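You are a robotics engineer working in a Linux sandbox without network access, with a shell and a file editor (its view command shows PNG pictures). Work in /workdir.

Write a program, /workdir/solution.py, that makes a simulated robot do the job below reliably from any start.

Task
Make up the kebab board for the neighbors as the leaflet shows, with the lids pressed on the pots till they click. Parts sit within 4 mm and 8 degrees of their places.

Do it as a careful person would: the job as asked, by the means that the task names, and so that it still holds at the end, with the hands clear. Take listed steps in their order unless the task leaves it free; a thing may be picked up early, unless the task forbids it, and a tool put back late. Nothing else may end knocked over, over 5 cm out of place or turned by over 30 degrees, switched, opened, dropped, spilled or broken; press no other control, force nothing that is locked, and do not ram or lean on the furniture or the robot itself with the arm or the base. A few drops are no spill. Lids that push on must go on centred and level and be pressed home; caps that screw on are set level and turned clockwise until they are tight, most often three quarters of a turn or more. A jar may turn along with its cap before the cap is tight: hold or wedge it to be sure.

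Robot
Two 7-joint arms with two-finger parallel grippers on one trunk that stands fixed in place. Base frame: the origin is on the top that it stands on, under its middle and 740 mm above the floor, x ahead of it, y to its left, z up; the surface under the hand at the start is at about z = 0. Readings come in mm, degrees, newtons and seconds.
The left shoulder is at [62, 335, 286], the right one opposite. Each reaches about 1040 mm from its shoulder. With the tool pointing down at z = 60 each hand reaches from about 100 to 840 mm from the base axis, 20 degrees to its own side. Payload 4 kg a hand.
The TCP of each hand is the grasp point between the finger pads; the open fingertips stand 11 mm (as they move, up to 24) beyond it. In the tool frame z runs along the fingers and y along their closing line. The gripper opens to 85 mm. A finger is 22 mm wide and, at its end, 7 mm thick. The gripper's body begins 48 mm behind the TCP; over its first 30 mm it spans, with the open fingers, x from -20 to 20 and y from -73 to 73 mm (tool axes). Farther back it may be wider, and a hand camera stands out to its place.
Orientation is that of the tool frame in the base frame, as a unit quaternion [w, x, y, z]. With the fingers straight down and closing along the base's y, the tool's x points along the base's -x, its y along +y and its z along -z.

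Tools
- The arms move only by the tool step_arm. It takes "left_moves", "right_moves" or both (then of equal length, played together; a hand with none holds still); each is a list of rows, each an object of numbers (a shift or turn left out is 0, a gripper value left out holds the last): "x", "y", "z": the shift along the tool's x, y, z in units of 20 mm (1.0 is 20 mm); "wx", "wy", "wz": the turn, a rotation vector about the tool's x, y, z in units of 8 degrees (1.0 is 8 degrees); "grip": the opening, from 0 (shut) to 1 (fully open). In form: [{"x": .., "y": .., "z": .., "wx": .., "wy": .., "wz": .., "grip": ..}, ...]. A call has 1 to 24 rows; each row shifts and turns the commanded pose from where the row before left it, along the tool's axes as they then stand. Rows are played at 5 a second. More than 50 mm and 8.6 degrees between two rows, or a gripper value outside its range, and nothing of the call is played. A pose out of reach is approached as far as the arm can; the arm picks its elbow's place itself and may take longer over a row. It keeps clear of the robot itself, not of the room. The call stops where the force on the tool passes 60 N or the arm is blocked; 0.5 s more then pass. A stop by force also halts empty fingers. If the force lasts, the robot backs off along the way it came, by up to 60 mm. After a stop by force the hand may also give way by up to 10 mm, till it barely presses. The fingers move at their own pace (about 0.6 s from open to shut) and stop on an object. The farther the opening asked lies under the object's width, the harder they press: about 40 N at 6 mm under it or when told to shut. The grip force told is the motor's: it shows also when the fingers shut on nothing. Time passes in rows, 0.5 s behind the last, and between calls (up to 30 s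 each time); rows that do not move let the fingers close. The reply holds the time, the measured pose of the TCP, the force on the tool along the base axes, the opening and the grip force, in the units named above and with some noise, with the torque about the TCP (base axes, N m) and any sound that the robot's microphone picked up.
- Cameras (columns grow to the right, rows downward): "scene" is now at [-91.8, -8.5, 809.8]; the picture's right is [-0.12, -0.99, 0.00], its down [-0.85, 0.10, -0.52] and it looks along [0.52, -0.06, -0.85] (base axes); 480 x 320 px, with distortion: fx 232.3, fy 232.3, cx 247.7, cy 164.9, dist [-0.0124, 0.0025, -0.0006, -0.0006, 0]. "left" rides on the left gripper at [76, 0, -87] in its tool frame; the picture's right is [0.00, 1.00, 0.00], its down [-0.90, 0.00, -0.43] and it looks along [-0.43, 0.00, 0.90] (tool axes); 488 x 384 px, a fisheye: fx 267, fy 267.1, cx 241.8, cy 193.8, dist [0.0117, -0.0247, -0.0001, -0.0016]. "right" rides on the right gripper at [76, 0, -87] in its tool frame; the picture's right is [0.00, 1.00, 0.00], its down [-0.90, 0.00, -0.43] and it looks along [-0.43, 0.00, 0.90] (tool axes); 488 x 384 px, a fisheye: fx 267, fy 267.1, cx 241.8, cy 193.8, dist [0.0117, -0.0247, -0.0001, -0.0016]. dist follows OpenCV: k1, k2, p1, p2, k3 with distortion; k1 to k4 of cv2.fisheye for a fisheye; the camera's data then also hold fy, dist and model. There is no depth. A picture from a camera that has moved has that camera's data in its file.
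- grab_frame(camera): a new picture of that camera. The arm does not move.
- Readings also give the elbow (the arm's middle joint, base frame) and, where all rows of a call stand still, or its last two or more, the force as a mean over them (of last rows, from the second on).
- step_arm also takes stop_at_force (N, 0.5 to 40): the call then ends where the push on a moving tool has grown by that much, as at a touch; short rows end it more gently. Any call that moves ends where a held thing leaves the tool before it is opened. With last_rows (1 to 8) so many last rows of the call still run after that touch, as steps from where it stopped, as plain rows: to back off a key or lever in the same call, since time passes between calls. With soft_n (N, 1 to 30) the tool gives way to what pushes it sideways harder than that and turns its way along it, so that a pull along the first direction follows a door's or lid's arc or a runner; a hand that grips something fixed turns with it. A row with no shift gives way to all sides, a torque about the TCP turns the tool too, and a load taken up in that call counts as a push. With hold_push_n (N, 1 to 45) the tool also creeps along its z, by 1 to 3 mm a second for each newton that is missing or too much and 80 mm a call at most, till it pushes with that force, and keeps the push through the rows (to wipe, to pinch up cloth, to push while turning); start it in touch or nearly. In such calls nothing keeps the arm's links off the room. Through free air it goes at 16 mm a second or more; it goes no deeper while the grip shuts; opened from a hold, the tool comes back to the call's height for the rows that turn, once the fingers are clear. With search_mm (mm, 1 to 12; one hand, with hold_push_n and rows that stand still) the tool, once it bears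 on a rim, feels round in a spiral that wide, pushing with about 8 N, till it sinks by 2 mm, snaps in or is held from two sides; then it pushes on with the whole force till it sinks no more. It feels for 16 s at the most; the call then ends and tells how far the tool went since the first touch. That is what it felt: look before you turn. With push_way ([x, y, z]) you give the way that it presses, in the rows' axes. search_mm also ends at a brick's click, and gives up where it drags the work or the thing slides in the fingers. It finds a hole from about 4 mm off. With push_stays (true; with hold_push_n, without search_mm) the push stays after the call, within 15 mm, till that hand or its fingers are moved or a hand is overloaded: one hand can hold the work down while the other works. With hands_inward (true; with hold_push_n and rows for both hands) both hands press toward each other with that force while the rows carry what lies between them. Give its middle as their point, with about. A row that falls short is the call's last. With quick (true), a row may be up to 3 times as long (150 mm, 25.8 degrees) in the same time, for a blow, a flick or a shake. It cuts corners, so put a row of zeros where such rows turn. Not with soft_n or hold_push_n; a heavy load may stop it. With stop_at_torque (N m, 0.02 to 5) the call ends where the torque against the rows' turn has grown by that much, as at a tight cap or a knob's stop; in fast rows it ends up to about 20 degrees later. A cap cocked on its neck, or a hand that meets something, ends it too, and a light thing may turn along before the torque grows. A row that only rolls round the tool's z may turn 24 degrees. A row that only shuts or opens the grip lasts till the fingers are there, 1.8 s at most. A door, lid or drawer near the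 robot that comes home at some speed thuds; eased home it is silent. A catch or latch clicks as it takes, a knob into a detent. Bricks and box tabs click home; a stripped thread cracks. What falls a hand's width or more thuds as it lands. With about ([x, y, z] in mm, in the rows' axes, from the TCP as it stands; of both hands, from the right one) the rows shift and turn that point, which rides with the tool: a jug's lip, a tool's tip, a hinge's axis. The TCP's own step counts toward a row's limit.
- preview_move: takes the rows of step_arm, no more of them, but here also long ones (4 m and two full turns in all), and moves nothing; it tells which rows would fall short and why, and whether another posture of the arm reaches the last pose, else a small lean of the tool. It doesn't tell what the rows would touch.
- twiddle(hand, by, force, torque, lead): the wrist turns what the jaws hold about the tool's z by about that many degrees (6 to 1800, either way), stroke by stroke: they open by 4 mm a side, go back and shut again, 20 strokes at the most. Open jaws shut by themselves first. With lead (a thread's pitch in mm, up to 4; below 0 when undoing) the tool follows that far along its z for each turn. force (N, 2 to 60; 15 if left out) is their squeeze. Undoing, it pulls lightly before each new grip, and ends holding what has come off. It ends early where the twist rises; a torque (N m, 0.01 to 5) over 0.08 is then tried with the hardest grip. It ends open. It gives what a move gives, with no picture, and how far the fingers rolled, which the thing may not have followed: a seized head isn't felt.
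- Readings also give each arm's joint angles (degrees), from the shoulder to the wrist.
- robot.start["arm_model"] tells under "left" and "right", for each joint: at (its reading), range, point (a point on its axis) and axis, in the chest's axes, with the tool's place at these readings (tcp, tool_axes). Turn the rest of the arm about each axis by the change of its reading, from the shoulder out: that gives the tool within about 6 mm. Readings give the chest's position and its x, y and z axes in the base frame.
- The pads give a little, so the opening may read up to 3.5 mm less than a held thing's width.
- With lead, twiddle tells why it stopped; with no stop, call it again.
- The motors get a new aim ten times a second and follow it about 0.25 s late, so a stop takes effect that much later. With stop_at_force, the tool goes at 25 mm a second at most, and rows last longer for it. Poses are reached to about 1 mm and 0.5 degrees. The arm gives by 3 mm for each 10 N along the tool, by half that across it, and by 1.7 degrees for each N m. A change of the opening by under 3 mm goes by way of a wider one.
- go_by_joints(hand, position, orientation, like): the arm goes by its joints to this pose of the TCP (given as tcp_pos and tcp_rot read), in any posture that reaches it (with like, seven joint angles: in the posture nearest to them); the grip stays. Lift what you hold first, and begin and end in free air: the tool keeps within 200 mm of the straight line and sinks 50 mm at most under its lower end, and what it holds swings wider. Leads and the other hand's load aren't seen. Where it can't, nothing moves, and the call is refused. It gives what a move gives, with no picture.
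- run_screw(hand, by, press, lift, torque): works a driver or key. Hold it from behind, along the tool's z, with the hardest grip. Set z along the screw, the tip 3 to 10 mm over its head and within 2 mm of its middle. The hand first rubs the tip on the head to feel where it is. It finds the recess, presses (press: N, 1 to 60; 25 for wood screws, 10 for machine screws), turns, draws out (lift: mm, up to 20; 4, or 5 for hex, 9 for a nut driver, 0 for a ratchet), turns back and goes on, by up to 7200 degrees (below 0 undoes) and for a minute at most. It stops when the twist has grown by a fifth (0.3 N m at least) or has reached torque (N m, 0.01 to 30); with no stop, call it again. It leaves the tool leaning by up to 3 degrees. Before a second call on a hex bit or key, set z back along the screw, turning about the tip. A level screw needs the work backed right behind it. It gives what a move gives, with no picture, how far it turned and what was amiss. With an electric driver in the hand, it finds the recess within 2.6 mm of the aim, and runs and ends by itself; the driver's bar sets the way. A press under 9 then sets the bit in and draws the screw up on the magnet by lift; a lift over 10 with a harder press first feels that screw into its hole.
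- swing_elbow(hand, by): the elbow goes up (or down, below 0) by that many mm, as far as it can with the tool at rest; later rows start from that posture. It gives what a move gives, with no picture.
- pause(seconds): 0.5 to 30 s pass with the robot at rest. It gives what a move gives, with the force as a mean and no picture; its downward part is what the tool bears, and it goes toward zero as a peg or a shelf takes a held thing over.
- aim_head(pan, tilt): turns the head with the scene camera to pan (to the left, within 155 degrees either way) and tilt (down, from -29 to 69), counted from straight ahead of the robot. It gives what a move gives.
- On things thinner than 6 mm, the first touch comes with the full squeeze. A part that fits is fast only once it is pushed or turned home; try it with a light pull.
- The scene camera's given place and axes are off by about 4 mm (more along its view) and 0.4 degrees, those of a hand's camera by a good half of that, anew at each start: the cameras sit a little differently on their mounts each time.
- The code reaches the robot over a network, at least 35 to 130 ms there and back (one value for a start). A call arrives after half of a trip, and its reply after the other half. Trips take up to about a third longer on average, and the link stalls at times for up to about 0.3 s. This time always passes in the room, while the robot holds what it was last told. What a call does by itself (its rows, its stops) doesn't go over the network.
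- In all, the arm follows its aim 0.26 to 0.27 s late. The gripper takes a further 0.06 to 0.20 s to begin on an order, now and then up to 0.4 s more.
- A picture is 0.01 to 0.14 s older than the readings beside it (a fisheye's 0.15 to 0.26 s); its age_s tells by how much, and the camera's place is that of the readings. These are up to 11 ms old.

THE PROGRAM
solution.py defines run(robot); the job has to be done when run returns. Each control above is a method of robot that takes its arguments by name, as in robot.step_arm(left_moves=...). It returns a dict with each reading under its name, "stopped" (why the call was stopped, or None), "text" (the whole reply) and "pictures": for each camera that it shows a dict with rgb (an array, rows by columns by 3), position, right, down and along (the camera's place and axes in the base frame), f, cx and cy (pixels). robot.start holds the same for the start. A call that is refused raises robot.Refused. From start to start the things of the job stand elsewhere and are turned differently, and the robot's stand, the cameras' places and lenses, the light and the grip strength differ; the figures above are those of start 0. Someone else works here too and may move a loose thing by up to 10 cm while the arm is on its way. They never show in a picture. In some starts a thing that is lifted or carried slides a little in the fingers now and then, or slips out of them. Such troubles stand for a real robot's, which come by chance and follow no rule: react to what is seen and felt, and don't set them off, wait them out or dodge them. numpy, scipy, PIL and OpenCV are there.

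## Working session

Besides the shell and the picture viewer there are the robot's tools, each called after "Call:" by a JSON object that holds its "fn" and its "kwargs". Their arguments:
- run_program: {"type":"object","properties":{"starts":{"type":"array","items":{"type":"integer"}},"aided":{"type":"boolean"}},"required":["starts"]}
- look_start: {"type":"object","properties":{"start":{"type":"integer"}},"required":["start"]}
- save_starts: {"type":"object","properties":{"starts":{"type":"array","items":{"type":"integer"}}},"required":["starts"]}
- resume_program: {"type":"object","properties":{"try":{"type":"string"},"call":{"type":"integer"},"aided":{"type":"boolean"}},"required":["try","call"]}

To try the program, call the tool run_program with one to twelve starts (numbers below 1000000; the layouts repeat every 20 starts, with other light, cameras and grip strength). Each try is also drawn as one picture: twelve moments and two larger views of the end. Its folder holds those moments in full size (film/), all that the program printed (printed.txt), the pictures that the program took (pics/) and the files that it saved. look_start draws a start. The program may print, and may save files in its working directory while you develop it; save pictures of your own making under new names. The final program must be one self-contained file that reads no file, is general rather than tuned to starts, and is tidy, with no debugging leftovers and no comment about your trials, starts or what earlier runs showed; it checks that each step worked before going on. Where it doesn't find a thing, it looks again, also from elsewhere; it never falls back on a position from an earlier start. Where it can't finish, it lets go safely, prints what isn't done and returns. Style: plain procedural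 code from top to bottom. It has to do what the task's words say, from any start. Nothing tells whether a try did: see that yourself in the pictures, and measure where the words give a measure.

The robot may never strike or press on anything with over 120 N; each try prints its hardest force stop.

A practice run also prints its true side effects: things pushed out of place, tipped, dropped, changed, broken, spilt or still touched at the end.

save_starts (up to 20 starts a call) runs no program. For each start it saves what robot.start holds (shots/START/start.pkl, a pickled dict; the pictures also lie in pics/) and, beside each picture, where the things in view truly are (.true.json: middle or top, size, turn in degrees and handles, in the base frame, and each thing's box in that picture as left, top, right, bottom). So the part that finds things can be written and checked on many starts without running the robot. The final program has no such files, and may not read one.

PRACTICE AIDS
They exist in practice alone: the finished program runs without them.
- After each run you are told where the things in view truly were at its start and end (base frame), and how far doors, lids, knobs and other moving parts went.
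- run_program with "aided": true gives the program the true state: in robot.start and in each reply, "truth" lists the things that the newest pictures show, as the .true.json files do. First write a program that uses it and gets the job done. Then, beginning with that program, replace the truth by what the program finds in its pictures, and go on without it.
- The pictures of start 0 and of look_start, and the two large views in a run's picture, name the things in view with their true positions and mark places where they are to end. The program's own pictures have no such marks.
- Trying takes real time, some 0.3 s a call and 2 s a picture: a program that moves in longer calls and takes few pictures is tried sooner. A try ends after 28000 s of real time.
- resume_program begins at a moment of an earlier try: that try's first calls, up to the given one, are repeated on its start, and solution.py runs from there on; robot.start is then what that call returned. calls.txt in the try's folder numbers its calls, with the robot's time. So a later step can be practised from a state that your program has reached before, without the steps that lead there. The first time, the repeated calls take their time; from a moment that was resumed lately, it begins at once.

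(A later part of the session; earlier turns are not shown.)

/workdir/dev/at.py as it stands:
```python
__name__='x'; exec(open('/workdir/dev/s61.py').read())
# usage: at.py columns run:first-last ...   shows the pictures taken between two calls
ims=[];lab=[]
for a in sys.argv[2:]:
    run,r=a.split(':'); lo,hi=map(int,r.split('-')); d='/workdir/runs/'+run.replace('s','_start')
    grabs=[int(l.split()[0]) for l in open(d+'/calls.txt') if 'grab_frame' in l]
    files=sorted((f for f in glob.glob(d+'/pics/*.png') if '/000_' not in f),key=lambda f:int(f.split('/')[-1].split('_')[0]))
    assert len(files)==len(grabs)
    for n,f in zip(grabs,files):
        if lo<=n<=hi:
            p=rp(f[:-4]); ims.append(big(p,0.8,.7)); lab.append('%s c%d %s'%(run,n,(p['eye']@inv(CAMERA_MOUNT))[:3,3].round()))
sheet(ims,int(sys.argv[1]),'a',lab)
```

View /workdir/runs/029_start88/film.png

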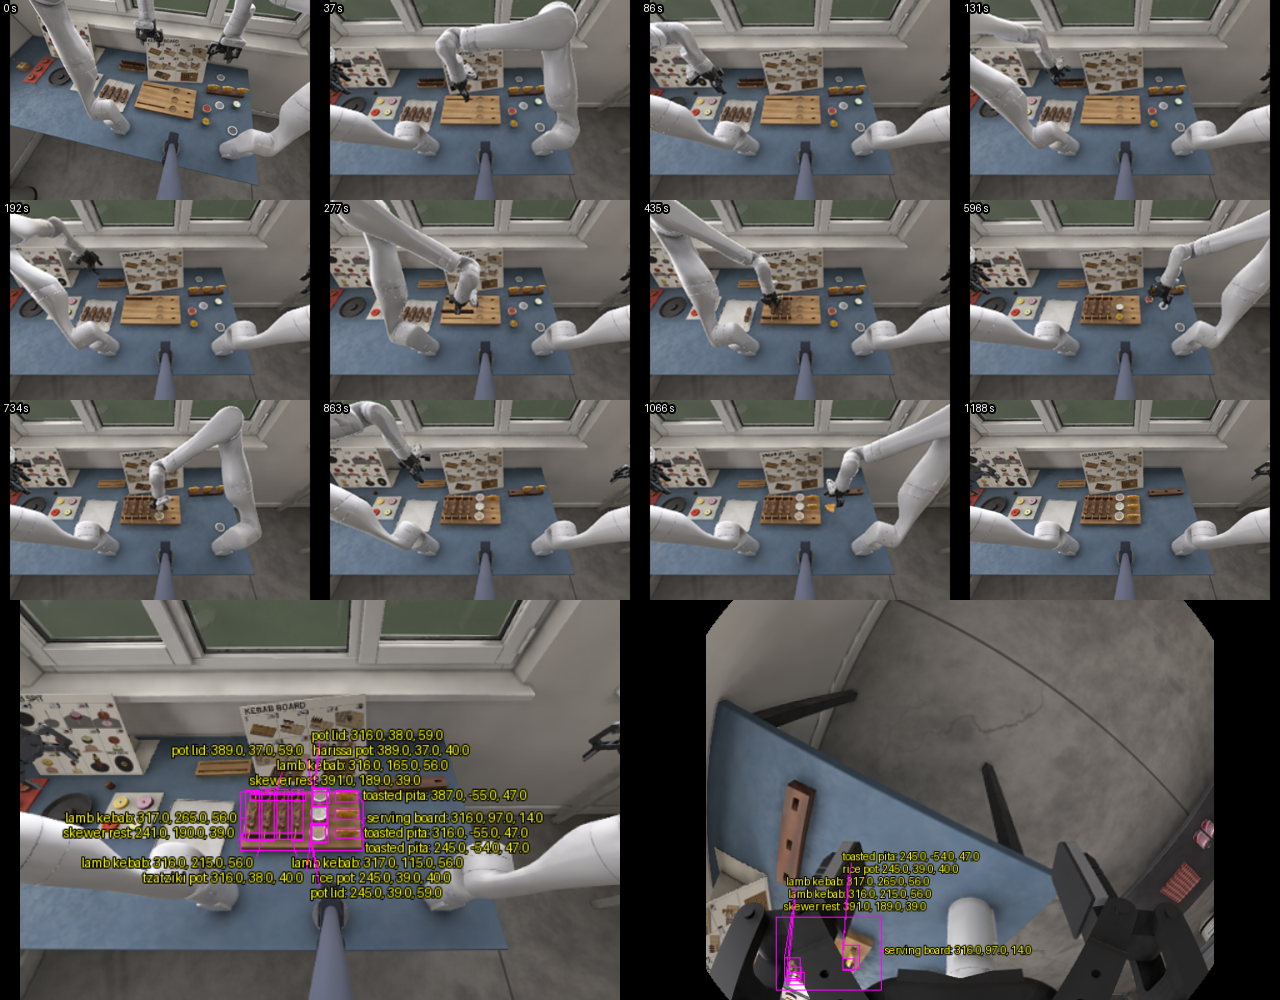

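```bash
cd /workdir && sed -n '1,330p' solution.py
```

```text
"""Makes up the kebab board: rests, kebabs, pots, lids and pitas, in the leaflet's order.

The parts are found by their colours and measured by laying their known edges on the pictures. Each one is picked up,
lowered by touch into its seat and checked there. One that falls is looked for, picked up as it lies and, if need be,
turned by passing it to the other hand.

Lengths are in mm and angles in degrees. A pose is a 4 x 4 matrix in the base frame.
"""
import cv2
import numpy as np
from numpy.linalg import inv, norm
from scipy import ndimage
from scipy.spatial import ConvexHull
from scipy.spatial.transform import Rotation


# ---------------------------------------------------------------- geometry

def pose(position=(0, 0, 0), turn=(0, 0, 0)):
    result = np.eye(4)
    result[:3, :3] = cv2.Rodrigues(np.radians(np.array(turn, float)))[0]
    result[:3, 3] = position
    return result


def level(position, yaw=0):
    return pose(position, (0, 0, yaw))


def put(frame, points):
    return np.asarray(points, float) @ frame[:3, :3].T + frame[:3, 3]


def raised(frame, height):
    return pose((0, 0, height)) @ frame


def behind(tool, length):
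    return tool @ pose((0, 0, -length))


def turn_of(frame):
    return Rotation.from_matrix(frame[..., :3, :3]).as_rotvec(degrees=True)


def apart(a, b):
    return norm(a[:3, 3] - b[:3, 3])


def angle(a, b):
    return np.degrees(np.arccos(np.clip(a @ b, -1, 1)))


def unit(vectors):
    return vectors / (norm(vectors, axis=-1, keepdims=True) + 1e-9)


def rectangle(length, width, x=0, y=0):
    return np.array([(-1, -1), (1, -1), (1, 1), (-1, 1)]) * (length / 2, width / 2) + (x, y)


def circle(radius, x=0, y=0, count=36):
    around = np.arange(count) * 2 * np.pi / count
    return radius * np.c_[np.cos(around), np.sin(around)] + (x, y)


def prism(polygon, low, high):
    return np.array([(x, y, z) for z in (low, high) for x, y in polygon])


def ring(radius, z, count=16):
    return prism(circle(radius, count=count), z, z)[:count]


def grid(xs, ys, zs):
    return np.array([(x, y, z) for x in xs for y in ys for z in zs], float)


def tube(a, b, radius):
    frame = pose(a, Rotation.align_vectors([b - a], [(0, 0, 1)])[0].as_rotvec(degrees=True))
    return put(frame, prism(circle(radius, count=8), 0, norm(b - a)))


def planes_of(corners):
    """The faces of the corners' convex hull, as rows of outward normal and offset."""
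    return np.unique(ConvexHull(corners).equations.round(5), axis=0)


def distance(points, planes):
    return (points @ planes[:, :3].T + planes[:, 3]).max(-1)


def hidden(eye, points, solids, margin=1.5):
    """Tells which points lie behind one of the solids as seen from the eye."""
    result = np.zeros(points.shape[:-1], bool)
    for planes in solids:
        rate = (points - eye) @ planes[:, :3].T + 1e-9
        cross = (margin - planes[:, 3] - planes[:, :3] @ eye) / rate
        enter = np.where(rate < 0, cross, 0).max(-1)
        result |= enter < np.where(rate > 0, cross, 1).min(-1)
    return result


# ---------------------------------------------------------------- edges

# An edge sample is a point, a tangent and two normals. It shows to an eye that both normals face.

def stations(polyline, step):
    """Evenly spread points of a plane polyline, each with its tangent and its normal to the right."""
    for a, b in zip(polyline, polyline[1:]):
        count, (x, y) = max(1, round(norm(b - a) / step)), unit(b - a)
        for share in (np.arange(count) + 0.5) / count:
            yield a + share * (b - a), (x, y), (y, -x)


def border(polygon, z, face, step):
    """Samples of a flat face's edge, with the normals of the side and of the face."""
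    return np.array([[(*point, z), (*tangent, 0), (*side, 0), (0, 0, face)]
                     for point, tangent, side in stations([*polygon, polygon[0]], step)])


def contour(samples):
    """The samples of an edge between two faces, to show where only one of the faces is seen."""
    return np.r_[samples, samples[:, (0, 1, 3, 2)]] * np.array((1, 1, 1, -1))[:, None]


def crease(samples):
    """The samples of an edge between two faces, to show where either face is seen."""
    return np.r_[contour(samples), samples]


def lathe(profile, step):
    """The edges of a round thing whose radius and height follow the profile."""
    profile, rows = np.array(profile, float), []
    for (r, z), (dr, dz), (out, up) in stations(profile, step):
        rows += [put(level((0, 0, 0), yaw), [(r, 0, z), (dr, 0, dz), (out, -out / 11.4, up), (out, out / 11.4, up)])
                 for yaw in range(0, 360, 10) if out]
    sides = unit(np.diff(profile, axis=0)) @ [(0, -1), (1, 0)]
    for (r, z), (out_a, up_a), (out_b, up_b) in zip(profile[1:], sides, sides[1:]):
        rows += [put(level((0, 0, 0), yaw), [(r, 0, z), (0, 1, 0), (out_a, 0, up_a), (out_b, 0, up_b)])
                 for yaw in np.arange(0, 360, 360 / np.ceil(2 * np.pi * r / step))]
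    return np.array(rows)


def slab(polygon, thickness, step):
    """The edges of a slab that stands in the x-z plane."""
    rows = [*border(polygon, thickness / 2, 1, step), *border(polygon, -thickness / 2, -1, step)]
    sides = unit(np.roll(polygon, -1, 0) - polygon) @ [(0, -1), (1, 0)]
    for corner, before, after in zip(polygon, np.roll(sides, 1, 0), sides):
        if angle(before, after) > 25:
            for z in np.linspace(-0.3, 0.3, 4) * thickness:
                rows.append([(*corner, z), (0, 0, 1), (*before, 0), (*after, 0)])
    return put(ON_EDGE, rows)


def skin(corners, count=120):
    """Points spread over the corners' convex hull, each with its normal."""
    hull, random = ConvexHull(corners), np.random.default_rng(0)
    faces = corners[hull.simplices]
    areas = np.cumsum(norm(np.cross(faces[:, 1] - faces[:, 0], faces[:, 2] - faces[:, 0]), axis=1))
    chosen = np.searchsorted(areas, (np.arange(count) + 0.5) / count * areas[-1])
    points = (random.dirichlet((1, 1, 1), count)[..., None] * faces[chosen]).sum(1)
    return np.stack([points, hull.equations[chosen, :3]], 1)


# ---------------------------------------------------------------- the kit

ON_EDGE = pose(turn=(90, 0, 0))
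LYING = pose(turn=(0, 90, 0))
NOTCHES = [(x + side * 8.7, 23 if side else 14) for x in (75, 25, -25, -75) for side in (1, 0, -1)]
REST = np.array([(-96, -23), (96, -23), (96, 23), *NOTCHES, (-96, 23)], float)
ARC = np.array([(x, 37.8 - x * x / 140) for x in np.linspace(40.7, -40.7, 13)])
PITA = np.array([(0, -38.5), (40.2, 23), *ARC, (-40.2, 23)])
KEBAB = [(0.3, -100), (1.9, -87.5), (1.9, -56), (7, -55), (14, -49), (15, -42),
         (15, 42), (14, 49), (7, 55), (1.9, 56), (1.9, 100), (0, 100)]
BOARD_HOLES = [rectangle(194.3, 9.6, -92, v) for v in (-75, 75)]
BOARD_HOLES += [circle(24.7, 60, v, 24) for v in (-72, 0, 72)]
BOARD_HOLES += [rectangle(26.7, 11.9, 152.2, v) for v in (-72, 0, 72)]
LEAFLET_SLOPE = pose(turn=(0, -60, 0))

POT_HULL = np.r_[ring(26.5, 21, 12), ring(21.5, -21, 12)]
POT_SIDES = lathe([(0, -21), (21.2, -21), (26.5, 20.8), (0, 20.8)], 4.5)
LID_SIDES = lathe([(0, -5), (29.5, -5), (29.5, 5), (0, 5)], 5)
BOARD_SIDES = np.r_[border(rectangle(400, 220), 28, 1, 12), border(rectangle(400, 220), 0, -1, 12)]

# What is known of each kind of part:
#   hulls, sides, marks   its convex hulls, the edges of its sides, and further edges that show
#   colours, least        its side and top colours, and the share of its edges that a find must have
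#   spins                 the turns about its upright in which it looks the same
#   height, stand         the height of its middle while it waits, and how high a stand then hides it
#   width, opening, tip   its width in the usual grip, the fingers' opening for it, and the fingertips' height on it
#   depth                 how deep it sinks into its seat
#   pinches               other ways to hold it: a point, a closing line and a width
POT = dict(
    hulls=[POT_HULL], sides=POT_SIDES,
    marks=np.r_[border(circle(21.2), -21, -1, 5), border(circle(23.8), 21, 1, 5), border(circle(23.3)[::-1], 19, 1, 5)],
    spins=range(0, 360, 15), height=21, stand=0, least=0.5, width=52.2, opening=70, tip=0.5, depth=9,
    pinches=[((0, 0, 0), across, 49) for across in ring(1, 0, 24)[:12]])
KINDS = {
    'rest': dict(
        hulls=[prism(rectangle(192, 8), -23, 23)], sides=slab(REST, 8, 7), marks=slab(REST, 8, 7), colours=['walnut'],
        spins=(0, 180), height=31, stand=20, least=0.56, width=8, opening=28, tip=-1, depth=12,
        pinches=[((x, 0, 0), across, width) for x in (-86, -52, 0, 52, 86)
                 for across, width in (((0, 0, 1), 46), ((0, 1, 0), 8))]),
    'kebab': dict(
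        hulls=[put(LYING, np.r_[prism(circle(14.5, count=8), -48, 48), prism(circle(9, count=8), -56, 56)]),
               prism(rectangle(200, 4), -2, 2)],
        sides=put(LYING, lathe(KEBAB, 5)), marks=np.zeros((0, 4, 3)), colours=['meat'],
        spins=(0,), height=16, stand=0, least=0.62, width=29, opening=38, tip=-10.5, depth=16, pinches=[]),
    'rice': dict(POT, colours=['blue', 'yellow']),
    'tzatziki': dict(POT, colours=['green', 'white']),
    'harissa': dict(POT, colours=['pale', 'red']),
    'lid': dict(
        hulls=[prism(circle(29.4, count=12), -5, 5)], sides=LID_SIDES,
        marks=np.r_[border(circle(23.9), 5, 1, 5), border(circle(23.9)[::-1], 5, 1, 5),
                    border(circle(27)[::-1], 3, -1, 5), border(circle(27.5), -5, -1, 5)], colours=['pale', 'white'],
        spins=range(0, 360, 15), height=5, stand=0, least=0.66, width=58.7, opening=75, tip=-2.2, depth=7,
        pinches=[((0, 0, 0), across, 58.7) for across in ring(1, 0, 24)[:12]]),
    'pita': dict(
        hulls=[put(ON_EDGE, prism([PITA[0], *ARC[::3]], -4.5, 4.5))],
        sides=slab(PITA, 8, 5), marks=slab(PITA, 8, 5), colours=['toast'],
        spins=(0, 180), height=47, stand=28, least=0.58, width=9, opening=30, tip=9, depth=18,
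        pinches=[((-11.7, 0, 7), (0.837, 0, -0.547), 68), ((11.7, 0, 7), (-0.837, 0, -0.547), 68),
                 ((0, 0, -8), (0, 1, 0), 9)]),
}
for spec in KINDS.values():
    spec.update(contour=contour(spec['sides']), skin=skin(spec['hulls'][0]))
    spec['edges'] = np.r_[spec['contour'], spec['marks']]
KINDS['lid']['skin'] = np.array([(point, (0, 0, side)) for side, radius in ((1, 26.7), (-1, 28))
                                 for point in ring(radius, 5 * side, 24)])

# The two large things have points that show their colour, and points around them that do not.
KINDS['board'] = dict(
    hulls=[prism(rectangle(400, 220), 0, 28)], colour='warm',
    edges=np.concatenate([crease(BOARD_SIDES)] + [crease(border(hole[::-1], 28, 1, 9)) for hole in BOARD_HOLES]),
    inside=grid(range(-185, 186, 74), (-98, -40, 40, 98), [28]),
    around=np.r_[grid(range(-180, 181, 60), (-135, 135), [14]), grid((-225, 225), (-80, 0, 80), [14])])
KINDS['leaflet'] = dict(
    hulls=[np.array([(x, y, z) for y in (-210, 210) for x, z in ((0, 0), (153, 265), (240, 0))])], colour='paper',
    edges=put(LEAFLET_SLOPE, crease(border(rectangle(306, 420, 153), 0, 1, 12))),
    inside=put(LEAFLET_SLOPE, np.r_[grid([9], range(-200, 201, 50), [0]), grid((30, 60, 90), (-200, 200), [0])]),
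    around=np.r_[grid([-10], range(-200, 201, 50), [0]), put(LEAFLET_SLOPE, grid((10, 25), (-224, 224), [0]))])

# The leaflet's steps, each with its place on the board. The skewers' points lie on the rice's side.
STEPS = [('rest', level((-92, v, 39))) for v in (75, -75)]
STEPS += [('kebab', level((u, 0, 56), 90)) for u in (-17, -67, -117, -167)]
STEPS += [(kind, level((60, v, 40))) for kind, v in (('rice', -72), ('tzatziki', 0), ('harissa', 72))]
STEPS += [('lid', level((60, v, 59))) for v in (-72, 0, 72)]
STEPS += [('pita', level((152.2, v, 47))) for v in (72, 0, -72)]


def solids_of(kind, place):
    return [planes_of(put(place, hull)) for hull in KINDS[kind]['hulls']]


# ---------------------------------------------------------------- the robot's shape

HANDS = ('left', 'right')
OTHER = {'left': 'right', 'right': 'left'}
SHOULDER = {'left': np.array([60, 330, 286.0]), 'right': np.array([60, -330, 286.0])}
UPPER_ARM, FOREARM, WRIST, OPEN = 421, 314, 310, 85
MIRROR = {'left': np.array([1, 1, 1]), 'right': np.array([1, -1, 1])}
SWIVELS = np.arange(-30, 76, 15)
# For each joint: its lowest angle, the range in which it is at ease, and its highest angle.
JOINT_RANGES = np.array([(-170, -120, 120, 170), (-5, 22, 90, 120), (-170, -120, 120, 170), (22, 45, 130, 143),
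                         (-170, -120, 120, 170), (0, 28, 98, 114), (-168, -135, 135, 168)], float)
DOWN = pose(turn=(0, 180, 0))
CAMERA_MOUNT = pose((76, 0, -87), (0, -25.5, 0)) @ pose(turn=(0, 0, 90))


def tool_pose(position, yaw, lean=0):
    """A hand that points down and leans away from its camera's side; at yaw 0 that side faces the robot."""
    return level(position, yaw) @ pose(turn=(0, -lean, 0)) @ DOWN


def euler(turns):
    """The z, y and z angles of rotation matrices."""
    return np.degrees(np.stack([np.arctan2(turns[..., 1, 2], turns[..., 0, 2]),
                                np.arccos(np.clip(turns[..., 2, 2], -1, 1)),
                                np.arctan2(turns[..., 2, 1], -turns[..., 2, 0])], -1))


def joints_of(hand, tools, swivels):
    """The joint angles for tool poses, with the elbow swung outward from its highest place by the swivel."""
    turns = tools[..., :3, :3] * MIRROR[hand] * MIRROR[hand][:, None]
    arm = (tools[..., :3, 3] - SHOULDER[hand]) * MIRROR[hand] - WRIST * turns[..., 2]
    span = np.clip(norm(arm, axis=-1, keepdims=True), 120, UPPER_ARM + FOREARM - 0.1)
    along, side, swivels = unit(arm), unit(np.cross((0, 0, 1), arm)), np.radians(swivels)[..., None]
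    outward = np.cross(along, side) * np.cos(swivels) + side * np.sin(swivels)
    reach = (span ** 2 + UPPER_ARM ** 2 - FOREARM ** 2) / (2 * span)
    elbow = along * reach + outward * np.sqrt(UPPER_ARM ** 2 - reach ** 2)
    hinge = np.cross(outward, along)
    upper, fore = (np.stack([np.cross(hinge, z), hinge, z], -1) for z in (unit(elbow), unit(along * span - elbow)))
    return np.concatenate([euler(upper) * (-1, 1, 1), euler(upper.swapaxes(-1, -2) @ fore)[..., 1:2],
                           euler(fore.swapaxes(-1, -2) @ turns * (-1, -1, 1))], -1)


def tools_of(hand, joints):
    """The tool poses at these joint angles."""
    turns, spots = np.eye(3), 0
    angles = joints.reshape(-1, 7) * (-1, 1, 1, 1, 1, 1, 1)
    for axes, first, length in (('ZY', 0, UPPER_ARM), ('ZY', 2, FOREARM), ('ZYZ', 4, WRIST)):
        turns = turns @ Rotation.from_euler(axes, angles[:, first:first + len(axes)], degrees=True).as_matrix()
        spots = spots + length * turns[:, :, 2]
    tools = np.tile(np.eye(4), (len(angles), 1, 1))
    tools[:, :3, :3] = turns * (-1, -1, 1) * MIRROR[hand] * MIRROR[hand][:, None]
    tools[:, :3, 3] = spots * MIRROR[hand] + SHOULDER[hand]
    return tools.reshape(*joints.shape[:-1], 4, 4)


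def fingertip(gap):
    return np.interp(gap, (0, 30, 45, 60, 72, 85), (23.9, 23.6, 21.9, 19, 15.6, 10.9))


def gripper_solids(tool, gap):
    tip, y = fingertip(gap), gap / 2
    finger = [(y, tip), (y + 7.5, tip), (y + 15, tip - 20), (y + 15, tip - 42), (y, tip - 42)]
    links = [(y + 1, tip - 41), (y + 13, tip - 40), (y + 30, tip - 47), (66, tip - 84), (66, -100), (7, -100), (7, -76)]
    blocks = [[(a * half, b * y, z) for a in (-1, 1) for y, z in shape]
              for b in (-1, 1) for half, shape in ((11, finger), (19, links))]
    blocks.append(prism(rectangle(76, 60), -100, -68))
    return [planes_of(put(tool, block)) for block in blocks]


def hand_solids(tool, gap):
    """The gripper with its camera and the wrist."""
    blocks = prism(rectangle(60, 110, 75), -125, -74), prism(circle(50, count=8), -WRIST, -100)
    return gripper_solids(tool, gap) + [planes_of(put(tool, block)) for block in blocks]
```

```bash
cd /workdir && python3 dev/at.py 4 029s88:495-612 && sed -n '505,620p' runs/029_start88/calls.txt | awk '{printf "%s:%s:%s ", $1,$2,substr($4,1,1)}'
```

```text
505:885.7:p 506:885.8:g 507:886.5:s 508:888.7:s 509:889.9:s 510:891.8:s 511:895.2:s 512:898.0:g 513:900.4:g 514:901.8:s 515:902.8:p 516:902.9:g 517:905.6:s 518:906.7:p 519:906.7:g 520:907.5:s 521:908.6:s 522:911.5:s 523:913.2:s 524:914.0:g 525:915.3:s 526:916.4:p 527:916.4:g 528:919.1:s 529:920.2:p 530:920.2:g 531:921.0:s 532:922.0:s 533:925.0:s 534:926.6:s 535:927.5:g 536:928.9:s 537:929.9:p 538:930.0:g 539:932.7:s 540:933.7:p 541:933.8:g 542:934.6:s 543:935.3:s 544:936.2:s 545:939.2:s 546:940.8:s 547:941.7:g 548:943.0:s 549:944.1:p 550:944.1:g 551:946.8:s 552:947.9:p 553:947.9:g 554:948.7:s 555:949.5:s 556:950.5:s 557:953.5:s 558:955.1:s 559:955.9:g 560:957.3:s 561:958.3:p 562:958.4:g 563:961.1:s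 564:962.1:p 565:962.2:g 566:963.0:s 567:963.7:s 568:964.7:s 569:967.6:s 570:969.2:s 571:970.1:g 572:971.5:s 573:972.5:p 574:972.5:g 575:975.2:s 576:976.3:p 577:976.3:g 578:977.1:s 579:978.2:s 580:981.1:s 581:982.7:s 582:983.5:g 583:984.9:s 584:985.9:p 585:986.0:g 586:988.7:s 587:989.7:p 588:989.8:g 589:990.6:s 590:991.5:s 591:992.5:s 592:997.5:s 593:998.9:s 594:999.9:p 595:1000.0:g 596:1003.9:g 597:1004.9:p 598:1005.0:g 599:1008.4:s 600:1009.4:p 601:1009.4:g 602:1012.8:s 603:1014.7:s 604:1018.1:s 605:1019.2:p 606:1019.2:g 607:1020.0:s 608:1022.2:s 609:1023.3:s 610:1025.1:s 611:1028.5:s 612:1031.9:g 613:1033.0:p 614:1034.2:s 615:1035.8:s 616:1037.0:g 617:1038.0:p 618:1038.1:g 619:1047.5:g 620:1048.6:p 
```

View /workdir/out/a.png

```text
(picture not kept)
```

```bash
cd /workdir && grep -n '^def \|^# ---' solution.py | sed -n '38,400p' | awk -F'[:(]' '{printf "%s:%s  ", $1,$2}'; ls dev/*.py | head -100 | tr '\n' ' '; cat dev/build.sh; cat dev/ed.py
```

```text
331:def hand_balls  346:# ---------------------------------------------------------------- measuring in pictures  353:def project  371:def in_frame  377:def sample  381:def edge_strength  393:def edge_samples  411:def best_twist  426:def edges_near  435:def fit  480:# ---------------------------------------------------------------- finding things in pictures  485:def ramp  489:def colour_maps  513:def maps_of  519:def lookup  526:def shadow  538:def paint_of  544:def likeness  578:def poses  584:def bottoms  588:def guesses  608:def candidates  631:def distinct  648:def upsets  655:def look_alikes  666:def bluntness  685:def direction  690:def judge  706:def overlap  713:def by_score  717:def detect  733:def convincing  742:def large_likeness  751:def large_candidates  762:def find_board  769:def find_leaflets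  783:def find_wall  791:def balance_colours  800:# ---------------------------------------------------------------- talking to the robot  809:def call  816:def tool_of  821:def gap_of  825:def holds  830:def lost  834:def look  850:def set_gap  854:def play  875:def blend  881:def move  888:def shift  892:def steer  898:def withdraw  902:# ---------------------------------------------------------------- planning motions  909:def obstacles  917:def stand_of  925:def arm_solids  933:def load_balls  944:def clearances  952:def strain  959:def posture  963:def crowding  975:def awkwardness  982:def trouble  986:def surroundings  991:def roomier  1004:def legs_trouble  1019:def route  1045:def fly  1071:def travel  1077:def easiest  1089:def park  1095:def view  1103:def begin  1118:# ---------------------------------------------------------------- keeping track of the room  1124:def waiting  1128:def placed  1132:def missing  1137:def forget  1141:def covers  1146:def in_view  1154:def scan  1171:def set_board  1178:def locate_board  1192:def calibrate  1206:def note_leaflets  1211:def survey  1228:def glance  1236:def all_round  1246:def identify  1256:def find_again  1264:def search  1279:# ---------------------------------------------------------------- choosing a grip  1281:def spins_of  1285:def nearest_spin  1296:def seat_of  1303:def grips_of  1316:def pinches_of  1331:def reluctance  1336:def seat_trouble  1343:def plan  1359:def plan_relay  1375:def plan_meeting  1397:def choose  1408:# ---------------------------------------------------------------- picking up  1410:def refit  1425:def peek  1435:def grasp  1456:def drag  1479:def pick  1521:def hand_over  1550:def release  1557:# ---------------------------------------------------------------- setting down  1559:def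 measure  1581:def lower  1595:def deliver  1619:def let_go  1637:# ---------------------------------------------------------------- checking the work  1639:def sits  1655:def verify  1663:def review  1674:# ---------------------------------------------------------------- the job  1676:def do_step  1698:def run  dev/aided.py dev/at.py dev/base.py dev/c1.py dev/c2.py dev/calib0.py dev/cam.py dev/chk.py dev/col.py dev/collect.py dev/drop.py dev/e1.py dev/e2.py dev/e3.py dev/e4.py dev/ed.py dev/ends.py dev/err.py dev/f1.py dev/f2.py dev/final_1.py dev/final_2.py dev/g1.py dev/h1.py dev/h2.py dev/id.py dev/ik.py dev/j.py dev/k1.py dev/k2.py dev/k3.py dev/k4.py dev/kb.py dev/kb2.py dev/kb3.py dev/lf.py dev/lf2.py dev/lf3.py dev/lf4.py dev/lib.py dev/log.py dev/m1.py dev/m2.py dev/m3.py dev/mg.py dev/mkresume.py dev/odd.py dev/p1.py dev/r1.py dev/rec.py dev/resume_state.py dev/room.py dev/s1.py dev/s2.py dev/s3.py dev/s61.py dev/s61b.py dev/seq.py dev/sheet.py dev/show.py dev/sills.py dev/sp.py dev/sp2.py dev/stat.py dev/t1.py dev/t2.py dev/t3.py dev/t4.py dev/t5.py dev/t6.py dev/t7.py dev/tr.py dev/v1.py dev/v2.py dev/v3.py dev/x1.py dev/x2.py #!/bin/bash
cd /workdir; cat src/[a-z]_*.py "$@" > solution.py; python3 -m py_compile solution.py && wc -l solution.py
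def sub(f,a,b):
    s=open('/workdir/src/'+f).read(); assert s.count(a)==1,(f,a,s.count(a)); open('/workdir/src/'+f,'w').write(s.replace(a,b))
A,B,C,D,E='a_geometry.py','b_fit.py','c_find.py','d_motion.py','e_job.py'
```

```bash
cd /workdir && sed -n '800,900p;1408,1718p' solution.py; cat dev/log.py dev/rec.py
```

```text
# ---------------------------------------------------------------- talking to the robot

STATE = {}     # the robot, its last reading, the board's pose and each camera's colour balance
ARMS = {}      # for each hand: its commanded pose, its camera's correction, its load and whether it is parked
THINGS = []    # the parts in the room: kind, pose, and the step that put them on the board
ROOM = []      # solids that stay where they are
MISSES = []    # the tool poses at which a grip came to nothing


def call(control, **arguments):
    reply = getattr(STATE['robot'], control)(**arguments)
    STATE['reading'] = reply
    STATE['clicked'] |= 'snap' in reply['text']
    return reply


def tool_of(hand):
    w, x, y, z = STATE['reading'][hand + '_tcp_rot']
    return pose(STATE['reading'][hand + '_tcp_pos'], Rotation.from_quat([x, y, z, w]).as_rotvec(degrees=True))


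def gap_of(hand):
    return STATE['reading'][hand + '_finger_gap']


def holds(hand):
    load = ARMS[hand]['load']
    return load is not None and gap_of(hand) > 0.6 * load['width']


def lost(hand):
    return ARMS[hand]['load'] is not None and not holds(hand)


def look(camera):
    """Takes a picture and adds the camera's pose and what blocks its view."""
    call('pause', seconds=0.5)
    pic = dict(STATE['robot'].grab_frame(camera=camera)['pictures'][camera], camera=camera, blockers=[])
    pic['smooth'] = pic['rgb'].astype(np.float32)
    if camera in HANDS:
        pic['eye'] = tool_of(camera) @ CAMERA_MOUNT @ ARMS[camera]['mount']
        pic['blockers'] = gripper_solids(tool_of(camera), gap_of(camera)) + STATE['leaflets']
        if not ARMS[OTHER[camera]]['parked']:
            pic['blockers'] += gripper_solids(tool_of(OTHER[camera]), gap_of(OTHER[camera]))
    else:
        axes = np.array([pic[key] for key in ('right', 'down', 'along', 'position')]).T
        pic['eye'] = np.r_[axes, [(0, 0, 0, 1)]] @ STATE['scene_mount']
    return pic


def set_gap(hand, gap):
    call('step_arm', **{hand + '_moves': [{'grip': gap / OPEN}]})


def play(hand, path, **options):
    """Leads the hand through a path of poses. Tells whether it got to the end without a stop."""
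    arm = ARMS[hand]
    arm['parked'] = False
    for first in range(0, len(path), 24):
        rows, chunk = [], path[first:first + 24]
        for before, after in zip([arm['aim'], *chunk], chunk):
            step = inv(before) @ after
            values = np.r_[step[:3, 3] / 20, turn_of(step) / 8].tolist()
            rows.append(dict(zip(('x', 'y', 'z', 'wx', 'wy', 'wz'), values)))
        stopped = call('step_arm', **{hand + '_moves': rows}, **options)['stopped']
        if stopped and "row's line" in stopped:
            way = unit(chunk[-1][:3, 3] - arm['aim'][:3, 3])
            arm['aim'] = pose(way * (way @ (tool_of(hand) - arm['aim'])[:3, 3])) @ arm['aim']
        else:
            arm['aim'] = tool_of(hand) if stopped or 'hold_push_n' in options else chunk[-1]
        if stopped:
            return False
    return True


def blend(a, b, share):
    result = a @ pose(turn=share * turn_of(inv(a) @ b))
    result[:3, 3] = a[:3, 3] + share * (b[:3, 3] - a[:3, 3])
    return result


def move(hand, goal, force=15, step=12):
    """Moves in a straight line, in rows of this length, and stops at a touch. Tells whether the way was free."""
    start = ARMS[hand]['aim']
    count = int(max(apart(start, goal) / step, norm(turn_of(inv(start) @ goal)) / 6) + 0.999)
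    return play(hand, [blend(start, goal, (i + 1) / count) for i in range(count)], stop_at_force=force)


def shift(hand, way, force=15, step=5):
    return move(hand, pose(way) @ ARMS[hand]['aim'], force, step)


def steer(hand, goal, share=1, force=15):
    """Moves to a nearby goal and makes up for a share of what the hand is now off its commanded pose."""
    off = inv(tool_of(hand)) @ ARMS[hand]['aim']
    return move(hand, goal @ blend(np.eye(4), off, share), force)


def withdraw(hand, by):
    move(hand, behind(ARMS[hand]['aim'], by))

# ---------------------------------------------------------------- picking up

def refit(thing, pic):
    """Corrects a thing's pose by one more picture. Tells whether it shows there as expected."""
    kind = thing['kind']
    if thing['fallen']:
        place = fit(kind, thing['pose'], thing['pics'] + [pic], (2, 2, 2, 4, 3, 3))[0]
        edges = fit(kind, place, [pic], (0.3,) * 6)[1]
    else:
        sigma = (0.3 if kind == 'pita' else 3, 3, 0.7, 0, 0, 2)
        place, edges, _, _ = fit(kind, thing['pose'], [pic], sigma, floor=KINDS[kind]['stand'] - 1)
    if edges < 0.42 or apart(place, thing['pose']) > 10 or kind == 'kebab' and direction([pic], place) < -0.7:
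        return False
    thing['pose'] = nearest_spin(kind, place, thing['pose'])
    return True


def peek(hand):
    """A picture from beside the hand's place, for a thing that it sees edge-on from there."""
    start, sides = ARMS[hand]['aim'], np.array([70, -70, 45, -45, 0])
    tools = start @ [pose((0, side, 0)) for side in sides]
    move(hand, tools[np.argmin(trouble(hand, tools, OPEN, obstacles()) - 2 * np.abs(sides))])
    pic = look(hand)
    move(hand, start)
    return pic


def grasp(thing, way):
    """From above a thing, looks closer and shuts the fingers on it. Tells whether they hold it."""
    hand, grip, start = way['hand'], way['grip'], ARMS[way['hand']]['aim']
    set_gap(hand, way['opening'])
    if move(hand, behind(thing['pose'] @ grip, 40), 8) and refit(thing, look(hand)):
        goal = thing['pose'] @ grip
        steer(hand, behind(goal, 36))
        shift(hand, goal[:3, 3] - tool_of(hand)[:3, 3], 6)
        if apart(goal, tool_of(hand)) < (7.5 if thing['kind'] == 'kebab' else 4):
            set_gap(hand, 0)
        if -5 < gap_of(hand) - way['width'] < 3:
            in_hand = pose((inv(tool_of(hand)) @ goal)[:3, 3] * (1, 0, 1)) @ inv(grip)
            ARMS[hand]['load'] = dict(thing, in_hand=in_hand, width=gap_of(hand))
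            return True
        set_gap(hand, way['opening'])
    MISSES.extend([thing['pose'] @ grip, thing['pose'] @ grip @ level((0, 0, 0), 180)])
    withdraw(hand, apart(start, tool_of(hand)))
    set_gap(hand, OPEN)
    return False


def drag(thing):
    """Draws a thing toward more room with the shut fingertips. Gives the spot where it should now be."""
    solids, points = obstacles(thing), KINDS[thing['kind']]['skin'][:, 0]
    ways = np.r_[ring(15, 0), ring(28, 0), ring(42, 0)]
    places = np.array([[pose(share * way) @ thing['pose'] for share in (0, 0.5, 1)] for way in ways])
    room = clearances(places, np.c_[points, np.zeros(len(points))], solids)
    blocked = np.maximum(np.minimum(room[:, :1], 1) - 1 - room, 0).sum((1, 2))
    costs = (np.maximum(30 - room[:, 2], 0) ** 2).sum(1) + 300 * blocked + 3 * norm(ways, axis=1)
    costs += 5 * np.abs(ways @ thing['pose'][:3, 0]) * (thing['kind'] == 'kebab')
    way = ways[np.argmin(costs + STATE['random'].uniform(0, 100, len(ways)))]
    plumb = thing['pose'][:3, 3] + grid([0], [0], range(100))
    top = plumb[distance(plumb, solids_of(thing['kind'], thing['pose'])[0]) < 0][-1]
    tools = np.array([behind(tool_pose(top, yaw, lean), fingertip(0))
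                      for yaw in range(0, 360, 30) for lean in (-15, 0, 15)])
    hand, tool = easiest(HANDS, tools, 0, solids, crowding(pose(way) @ tools, 0, solids))
    travel(hand, behind(tool, 80), 80)
    set_gap(hand, 0)
    if move(hand, behind(tool, 20), 8) and not shift(hand, 26 * tool[:3, 2], 4):
        play(hand, [pose(share * way) @ ARMS[hand]['aim'] for share in np.linspace(-0.3, 1, 20).clip(0)], hold_push_n=6)
    release(hand, 0, 80)
    return top + way


def pick(step):
    """Tries to pick up a thing for this step. Gives the hand that holds it, or None."""
    kind = STEPS[step][0]
    thing, way = choose(step)
    hand, expected = way['hand'], thing['pose']
    STATE['last_seen'] = expected[:3, 3]
    if (thing['fallen'] or kind in ('kebab', 'lid')) and way['cost'] > 400 - 70 * len(MISSES):
        MISSES.clear()
        find_again(thing, drag(thing))
        return None
    MISSES.append(expected @ way['grip'])
    if way['cost'] > 4 * HOPELESS:
        forget(thing)
        raise RuntimeError('no hand can grip the %s' % kind)
    travel(hand, behind(expected @ way['grip'], HOVER), HOVER)
    MISSES.pop()
    pic = look(hand)
    if thing['fallen']:
        seen = refit(thing, pic)
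    else:
        pics = [pic, peek(hand)] if kind in ('rest', 'pita') else [pic]
        scan(pics, [other for other in PARTS if waiting(other) or missing(other) > 0])
        thing = min(waiting(kind), key=lambda other: apart(other['pose'], expected), default=thing)
        seen = apart(thing['pose'], expected) < 25 and any(thing is other for other in THINGS)
        if not seen and missing(kind) <= 0:
            return None
        thing['pose'] = nearest_spin(kind, thing['pose'], expected)
        if seen and norm(turn_of(inv(expected) @ thing['pose'])) > 12:
            return None
    if not seen or not grasp(thing, way):
        if seen or thing['fallen']:
            find_again(thing, expected[:3, 3])
        else:
            search(kind, expected[:3, 3])
        return None
    ROOM.extend(stand_of(thing))
    forget(thing)
    shift(hand, (0, 0, 30), 25)
    move(hand, raised(behind(ARMS[hand]['aim'], 70), 70 * (1 + tool_of(hand)[2, 2])))
    return hand_over(way, step) if 'relay' in way else hand


def hand_over(pinch, step):
    """Passes what is held in this pinch to the other hand. Gives that hand, or None where it does not get it."""
    giver, taker = pinch['hand'], OTHER[pinch['hand']]
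    load = ARMS[giver]['load']
    for _ in range(4):
        relay = plan_meeting(dict(pinch, grip=inv(load['in_hand'])), step, obstacles())
        if holds(giver):
            travel(giver, relay['place'] @ inv(load['in_hand']))
        if not holds(giver):
            return None
        tool, expected = tool_of(giver), tool_of(giver) @ load['in_hand']
        fly(taker, behind(expected @ relay['grip'], HOVER), HOVER)
        pics = [look(giver), look(taker)]
        starts = [tool @ pose((0, 0, slide)) @ load['in_hand'] @ upset
                  for slide in (0, 6, 12) for upset in (np.eye(4), *upsets(load['kind']))]
        fits = [fit(load['kind'], start, pics, (3, 1.5, 3, 3, 4, 3), pivot=tool) for start in starts]
        found = max(fits, key=lambda result: result[1] + 0.04 * result[0][:3, 2] @ expected[:3, 2])[0]
        thing = dict(load, pose=nearest_spin(load['kind'], found, expected), pics=pics)
        if holds(giver) and angle(found[:3, 2], expected[:3, 2]) < 20:
            if grasp(thing, relay):
                ARMS[taker]['load']['pose'] = level((*load['pose'][:2, 3], 50))
                release(giver, pinch['opening'], 80)
                park(giver)
                return taker
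            MISSES.append(load['in_hand'] @ relay['grip'])
        load['pose'], load['in_hand'] = load['pose'] @ inv(expected) @ thing['pose'], inv(tool) @ thing['pose']
    return None


def release(hand, opening, by=HOVER):
    set_gap(hand, opening)
    ARMS[hand]['load'] = None
    withdraw(hand, by)
    set_gap(hand, OPEN)


# ---------------------------------------------------------------- setting down

def measure(hand, step):
    """Looks at how the load sits in the fingers and where its seat is. Tells whether the board is as expected."""
    load, pic, tool = ARMS[hand]['load'], look(hand), tool_of(hand)
    kind, place = load['kind'], tool @ load['in_hand']
    if kind not in ('kebab', 'pita'):
        pivot = level(tool[:3, 3], np.degrees(np.arctan2(-tool[0, 1], tool[1, 1])))
        fits = [fit(kind, raised(place, -slide), [pic], (1, 0.3, 3, 0.3, 2.5, 0.3), pivot) for slide in (0, 8, 16)]
        found, edges, _, _ = fits[np.argmax([result[1] - 0.02 * index for index, result in enumerate(fits)])]
        if edges > 0.45:
            place, load['in_hand'] = found, inv(tool) @ found
    held = solids_of(kind, place)
    board, edges, seen, _ = fit('board', STATE['board'], [pic], (2, 2, 0, 0, 0, 0.5), blockers=covers() + held)
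    if edges > 0.55:
        set_board(board)
    if kind == 'lid':
        pot = placed(step - 3)
        found, pot_edges, _, _ = fit(pot['kind'], pot['pose'], [pic], (1, 1, 0, 0, 0, 0), floor=28, blockers=held)
        if pot_edges > 0.45:
            pot['pose'] = found
    return edges > 0.5 or seen < 0.15


def lower(hand, step, seat, aside):
    """Lowers the load toward its seat till it touches. Gives how far above its place it came to rest."""
    kind = STEPS[step][0]
    for index, height in enumerate(KINDS[kind]['depth'] + np.array([9, 6, 4, 2])):
        if index == 1 and holds(hand):
            measure(hand, step)
        goal = nearest_spin(kind, seat_of(step), seat) @ pose((*aside, 0)) @ inv(ARMS[hand]['load']['in_hand'])
        if not holds(hand) or not steer(hand, raised(goal, height), 1 if index < 2 else 0.7, 4):
            break
    else:
        shift(hand, (0, 0, goal[2, 3] - tool_of(hand)[2, 3] - 5), 4, 3)
    return tool_of(hand)[2, 3] - goal[2, 3]


def deliver(hand, step):
    """Tries to set the hand's load into its seat. Tells whether it was let go there."""
    load, spec = ARMS[hand]['load'], KINDS[STEPS[step][0]]
    STATE['clicked'] = False
    for attempt, aside in enumerate([(0, 0), (0, 0), (1.3, 0), (-1.3, 0), (0, 1.3), (0, -1.3), (0, 0)]):
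        seats = np.array([seat_of(step) @ level((0, 0, 0), spin) for spin in spec['spins']])
        seat = seats[trouble(hand, seats @ inv(load['in_hand']), spec['opening'], obstacles(), (0, 40, HOVER)).argmin()]
        travel(hand, raised(seat @ inv(load['in_hand']), 80), 80)
        if holds(hand) and not measure(hand, step):
            locate_board()
            continue
        early = lower(hand, step, seat, aside) if holds(hand) else np.inf
        if not holds(hand):
            return False
        if load['kind'] == 'lid' and early < 12:
            play(hand, [ARMS[hand]['aim']] * 8, hold_push_n=18)
        if STATE['clicked'] if load['kind'] == 'lid' else early < (spec['depth'] - 4 if attempt < 6 else 30):
            release(hand, spec['opening'])
            THINGS.append(dict(load, pose=nearest_spin(load['kind'], seat_of(step), seat), step=step))
            return True
        shift(hand, (0, 0, max(80 - early, 0)), 25)
    return False


def let_go(hand):
    """Sets what the hand still holds down where it came from, and opens the fingers."""
    load = ARMS[hand]['load']
    if lost(hand):
        print('The %s slipped out of the fingers.' % load['kind'])
    elif load:
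        try:
            travel(hand, raised(load['pose'] @ inv(load['in_hand']), 60), 60)
        except RuntimeError:
            print('The %s is set down where the hand is.' % load['kind'])
        if holds(hand):
            shift(hand, (0, 0, -tool_of(hand)[2, 3]), 4)
    if load:
        STATE['last_seen'] = tool_of(hand)[:3, 3]
        release(hand, min(load['width'] + 20, OPEN), 80 * holds(hand))
    return load


# ---------------------------------------------------------------- checking the work

def sits(step, pics):
    """Tells whether the pictures show this step's thing in its place."""
    thing = placed(step)
    kind = thing['kind']
    seat = nearest_spin(kind, STATE['board'] @ STEPS[step][1], thing['pose'])
    sigma = (2, 2, 2, 2 * (kind != 'kebab'), 2, 2)
    place, edges, _, _ = fit(kind, seat, pics, sigma, floor=28, blockers=covers(thing))
    rivals = [fit(kind, place @ upset, pics, sigma, floor=28, blockers=covers(thing))[1]
              for upset in upsets(kind) if thing['fallen']]
    off = turn_of(inv(seat) @ nearest_spin(kind, place, seat))
    if edges + 0.04 < max([0.52, *rivals]) or apart(place, seat) > 3.5 or norm(off) > 6:
        return False
    thing.update(pose=level((*place[:2, 3], seat[2, 3]), turn_of(seat)[2]), fallen=False)
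    return True


def verify(step, pics):
    """Checks a step, if need be from all sides. A thing that is off its place counts as waiting again."""
    spot = placed(step)['pose'][:3, 3]
    if (placed(step)['fallen'] or not sits(step, pics)) and not sits(step, all_round(spot)):
        print('The %s is not in its place.' % STEPS[step][0])
        find_again(placed(step), spot)


def review():
    """Looks over the finished board once more."""
    pics = [pic for u in (-110, 110) for pic in all_round(put(STATE['board'], (u, 0, 70)))]
    board, edges, _, _ = fit('board', STATE['board'], pics, (2, 2, 0, 0, 0, 0.5), blockers=covers())
    if edges > 0.55:
        set_board(board)
    for step, (kind, _) in enumerate(STEPS):
        if placed(step) and kind in ('kebab', 'lid', 'pita'):
            verify(step, pics)


# ---------------------------------------------------------------- the job

def do_step(step):
    """Picks up a part, sets it in its place and checks it; starts over where any of that fails."""
    kind = STEPS[step][0]
    MISSES.clear()
    for _ in range(20):
        if not waiting(kind):
            search(kind, STATE['last_seen'])
        if not waiting(kind):
            raise RuntimeError('no %s was found' % kind)
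        try:
            hand = pick(step)
            if hand and holds(hand) and deliver(hand, step):
                verify(step, [look(hand)])
        except RuntimeError as problem:
            print('Trying again:', problem)
        if placed(step):
            return
        if any([let_go(hand) for hand in HANDS]):
            search(kind, STATE['last_seen'])
    raise RuntimeError('the %s could not be set in its place' % kind)


def run(robot):
    begin(robot)
    try:
        survey()
        STATE['last_seen'] = STATE['board'][:3, 3]
        for _ in range(3):
            steps = [step for step in range(len(STEPS)) if not placed(step)]
            for step in steps:
                do_step(step)
            if steps:
                review()
    except Exception as problem:
        print('Stopped:', problem)
    for hand in HANDS:
        try:
            let_go(hand)
            park(hand)
        except (RuntimeError, robot.Refused) as problem:
            print('The %s hand stays where it is: %s' % (hand, problem))
    undone = ['%s (step %d)' % (kind, step + 1) for step, (kind, _) in enumerate(STEPS) if not placed(step)]
    print('Not done: ' + ', '.join(undone) if undone else 'The kebab board is made up.')
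def wrap(name,before=None,after=None):
    f=globals()[name]
    def g(*a,**k):
        if before: before(*a,**k)
        r=f(*a,**k)
        if after: after(r,*a,**k)
        return r
    globals()[name]=g
def att(P): return '%s t%.0f y%.0f'%(P[:3,3].round(),angle(P[:3,2],np.array([0,0,1.])),np.degrees(np.arctan2(P[1,0],P[0,0])))
def tell(t): return '%s%s %s e%.2f c%.2f'%(t['kind'],'(F)' if t['fallen'] else '',att(t['pose']),t['edges'],t['colours'])
def after_fit(r,kind,place,pics,*a,**k):
    st=[x for x in stack() if x not in('fit','after_fit')]
    if st and st[-1] in('refit','measure','sits','calibrate','hand_over'):
        ts=[t for t in (pics[-1].get('truth') or []) if NAMES.get(t['name'])==kind]; x=''
        if ts:
            t=min(ts,key=lambda t:apart(tpose(t),r[0])); x='err %s tilt %.0f/%d'%(r[0][:3,3]-tpose(t)[:3,3],angle(r[0][:3,2],np.array([0,0,1.])),t['tilt'])
        say('  fit',st[-1],kind,'n%d q %.2f v %.2f'%(len(pics),*r[1:3]),'moved',tw(inv(place)@r[0]),x)
wrap('fit',None,after_fit)
wrap('do_step',lambda s:(DEV.update(step=s),say('STEP',s,STEPS[s][0])))
wrap('pick',None,lambda r,s:say(' pick ->',r and (r,'gap',gap_of(r),*coordinates(r,tool_of(r)))))
wrap('grasp',None,lambda r,t,w:say('  grasp ->',r,'gap',gap_of(w['hand'])))
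wrap('deliver',None,lambda r,h,s:say(' deliver ->',r,'gap',gap_of(h),*coordinates(h,tool_of(h))))
wrap('lower',None,lambda r,h,s,_,a:say('  lower early %.1f'%r,'aside',a,'gap',gap_of(h),'F',STATE['reading'][h+'_ft_force']))
wrap('choose',None,lambda r,s:say('  choose',tell(r[0]),'cost %.0f'%r[1]['cost'],r[1]['hand'],'lean %.0f'%angle((r[0]['pose']@r[1]['grip'])[:3,2],np.array([0,0,-1.])),'w',r[1]['width'],'RELAY' if 'relay' in r[1] else ''))
wrap('move',None,lambda r,h,g,*a:r or 'lower' in stack() or say('  TOUCH',stack()[3:],'left',(g-tool_of(h))[:3,3],'F',STATE['reading'][h+'_ft_force']))
wrap('roomier',None,lambda r,h,t:r is t or say('  roomier',h,t[:3,3],(r-t)[:3,3],*['%.0f'%clearances(x,*surroundings(h)).min() for x in(t,r)]))
wrap('search',lambda k,n:say(' SEARCH',k,n),lambda r,k,n:say(' search done; missing',missing(k)))
wrap('identify',None,lambda r,k,s,p:say('  IDENTIFY',k,s,len(p),'->',[tell(t) for t in waiting(k) if t.get('pics') is p]))
wrap('detect',None,lambda r,p,k,*a,**kw:stack()[-2 if stack()[-1]=='detect' else -1] in('search','identify') and say('    detect',len(p),[tell(t) for t in r[:3]]))
wrap('scan',None,lambda r,p,k:say('  scan missing',{x:missing(x) for x in PARTS if missing(x)}))
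wrap('survey',None,lambda r:say('SURVEY',*['\n    '+tell(t) for t in THINGS]))
wrap('sits',None,lambda r,s,p:r or say('  NOT SITTING',s))
wrap('let_go',lambda h:ARMS[h]['load'] and say(' LET GO' if holds(h) else ' LOST',h,ARMS[h]['load']['kind'],tool_of(h)[:3,3]))
wrap('hand_over',lambda g,w:say(' HAND OVER',g['hand']),lambda r,g,w:say(' handed ->',r))
wrap('drag',lambda t:say(' DRAG',tell(t)),lambda r,t:say(' dragged to',r))
wrap('plan_meeting',None,lambda r,*a:'hand_over' in stack() and say('  meeting cost %.0f'%r['cost']))
wrap('locate_board',lambda:say(' locate board'))
_job=run
def run(robot): harness(_job,robot)


# ---------------------------------------------------------------- development harness
import pickle, time, traceback
np.set_printoptions(precision=1, suppress=True, linewidth=200)
NAMES={'serving board':'board','skewer rest':'rest','lamb kebab':'kebab','rice pot':'rice','tzatziki pot':'tzatziki','harissa pot':'harissa','pot lid':'lid','toasted pita':'pita','leaflet':'leaflet'}
DEV=dict(n=0,calls=0,truth=None,log=[],t0=time.time())
def tpose(t):
    c=list(t['centre'])
    if t['name']=='serving board': c[2]=0
    return level(c,t.get('yaw',0))
def tw(T): return np.r_[T[:3,3],turn_of(T)]
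def say(*a):
    with open('log.txt','a') as f: print('[%d t%.0f p%d]'%(DEV['calls'],STATE['reading']['t'],DEV['n']),*a,file=f)
def stack(): return [f.name for f in traceback.extract_stack() if f.name in globals() and f.name not in('stack','look','call','run')]
class Proxy:
    def __init__(s,robot): s._r=robot; s.start=robot.start; s.Refused=robot.Refused; DEV['truth']=robot.start.get('truth')
    def __getattr__(s,name):
        def f(**k):
            try: r=getattr(s._r,name)(**k)
            except s.Refused as e: say('REFUSED',name,e,{a:b for a,b in k.items() if 'moves' not in a}); raise
            DEV['calls']+=1
            if 'truth' in r: DEV['truth']=r['truth']
            if name!='grab_frame':
                ex=[l for l in r['text'].split('\n') if not l.startswith(('t:','left_','right_','chest','head','left joints allow','right joints allow'))]
                DEV['log'].append(dict(n=DEV['calls'],name=name,stack=stack(),keys=[x for x in k],ex=ex,r={a:b for a,b in r.items() if a not in('pictures','text')}))
                ex=[e for e in ex if e and 'changed by as much as was asked' not in e]
                if ex: say('/'.join(stack()[3:7]),'!!',*ex)
            return r
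        return f
_look=look
def look(camera):
    pic=_look(camera)
    d={k:v for k,v in pic.items() if k not in('smooth','rgb')}
    d.update(png=cv2.imencode('.png',pic['rgb'])[1],truth=DEV['truth'],stack=stack(),call=DEV['calls'],t=STATE['reading']['t'],things=[{k:v for k,v in t.items() if k!='pics'} for t in THINGS],board=STATE.get('board'),step=DEV.get('step'),case=DEV.get('case'),held={h:ARMS[h]['load'] and {k:v for k,v in ARMS[h]['load'].items() if k!='pics'} for h in HANDS},wall=STATE['wall'],leaflets=STATE['leaflets'],room=list(ROOM),white=STATE.get('balance'),
             tool=tool_of(camera) if camera in HANDS else None,gap=gap_of(camera) if camera in HANDS else None)
    pickle.dump(d,open('p%03d.pkl'%DEV['n'],'wb')); pic['truth']=DEV['truth']; DEV['n']+=1
    return pic
def coordinates(hand,T): return np.r_[T[:3,3],np.degrees(np.arctan2(-T[1,0],-T[0,0])),angle(T[:3,2],np.array([0,0,-1.]))],posture(hand).astype(int)
_route=route
def route(hand,goal,sw,seed):
    t0=time.process_time(); r=_route(hand,goal,sw,seed)
    if seed or len(r)!=1 and len(r)!=2: say('  route',hand,'seed',seed,'stops',len(r),'cpu %.1f'%(time.process_time()-t0),goal[:3,3])
    return r
def harness(job,robot):
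    try: job(Proxy(robot))
    except Exception:
        print(traceback.format_exc()); say(traceback.format_exc())
    say('end; cpu %.0f wall %.0f'%(time.process_time(),time.time()-DEV['t0']))
    pickle.dump(DEV['log'],open('calls.pkl','wb'))
```

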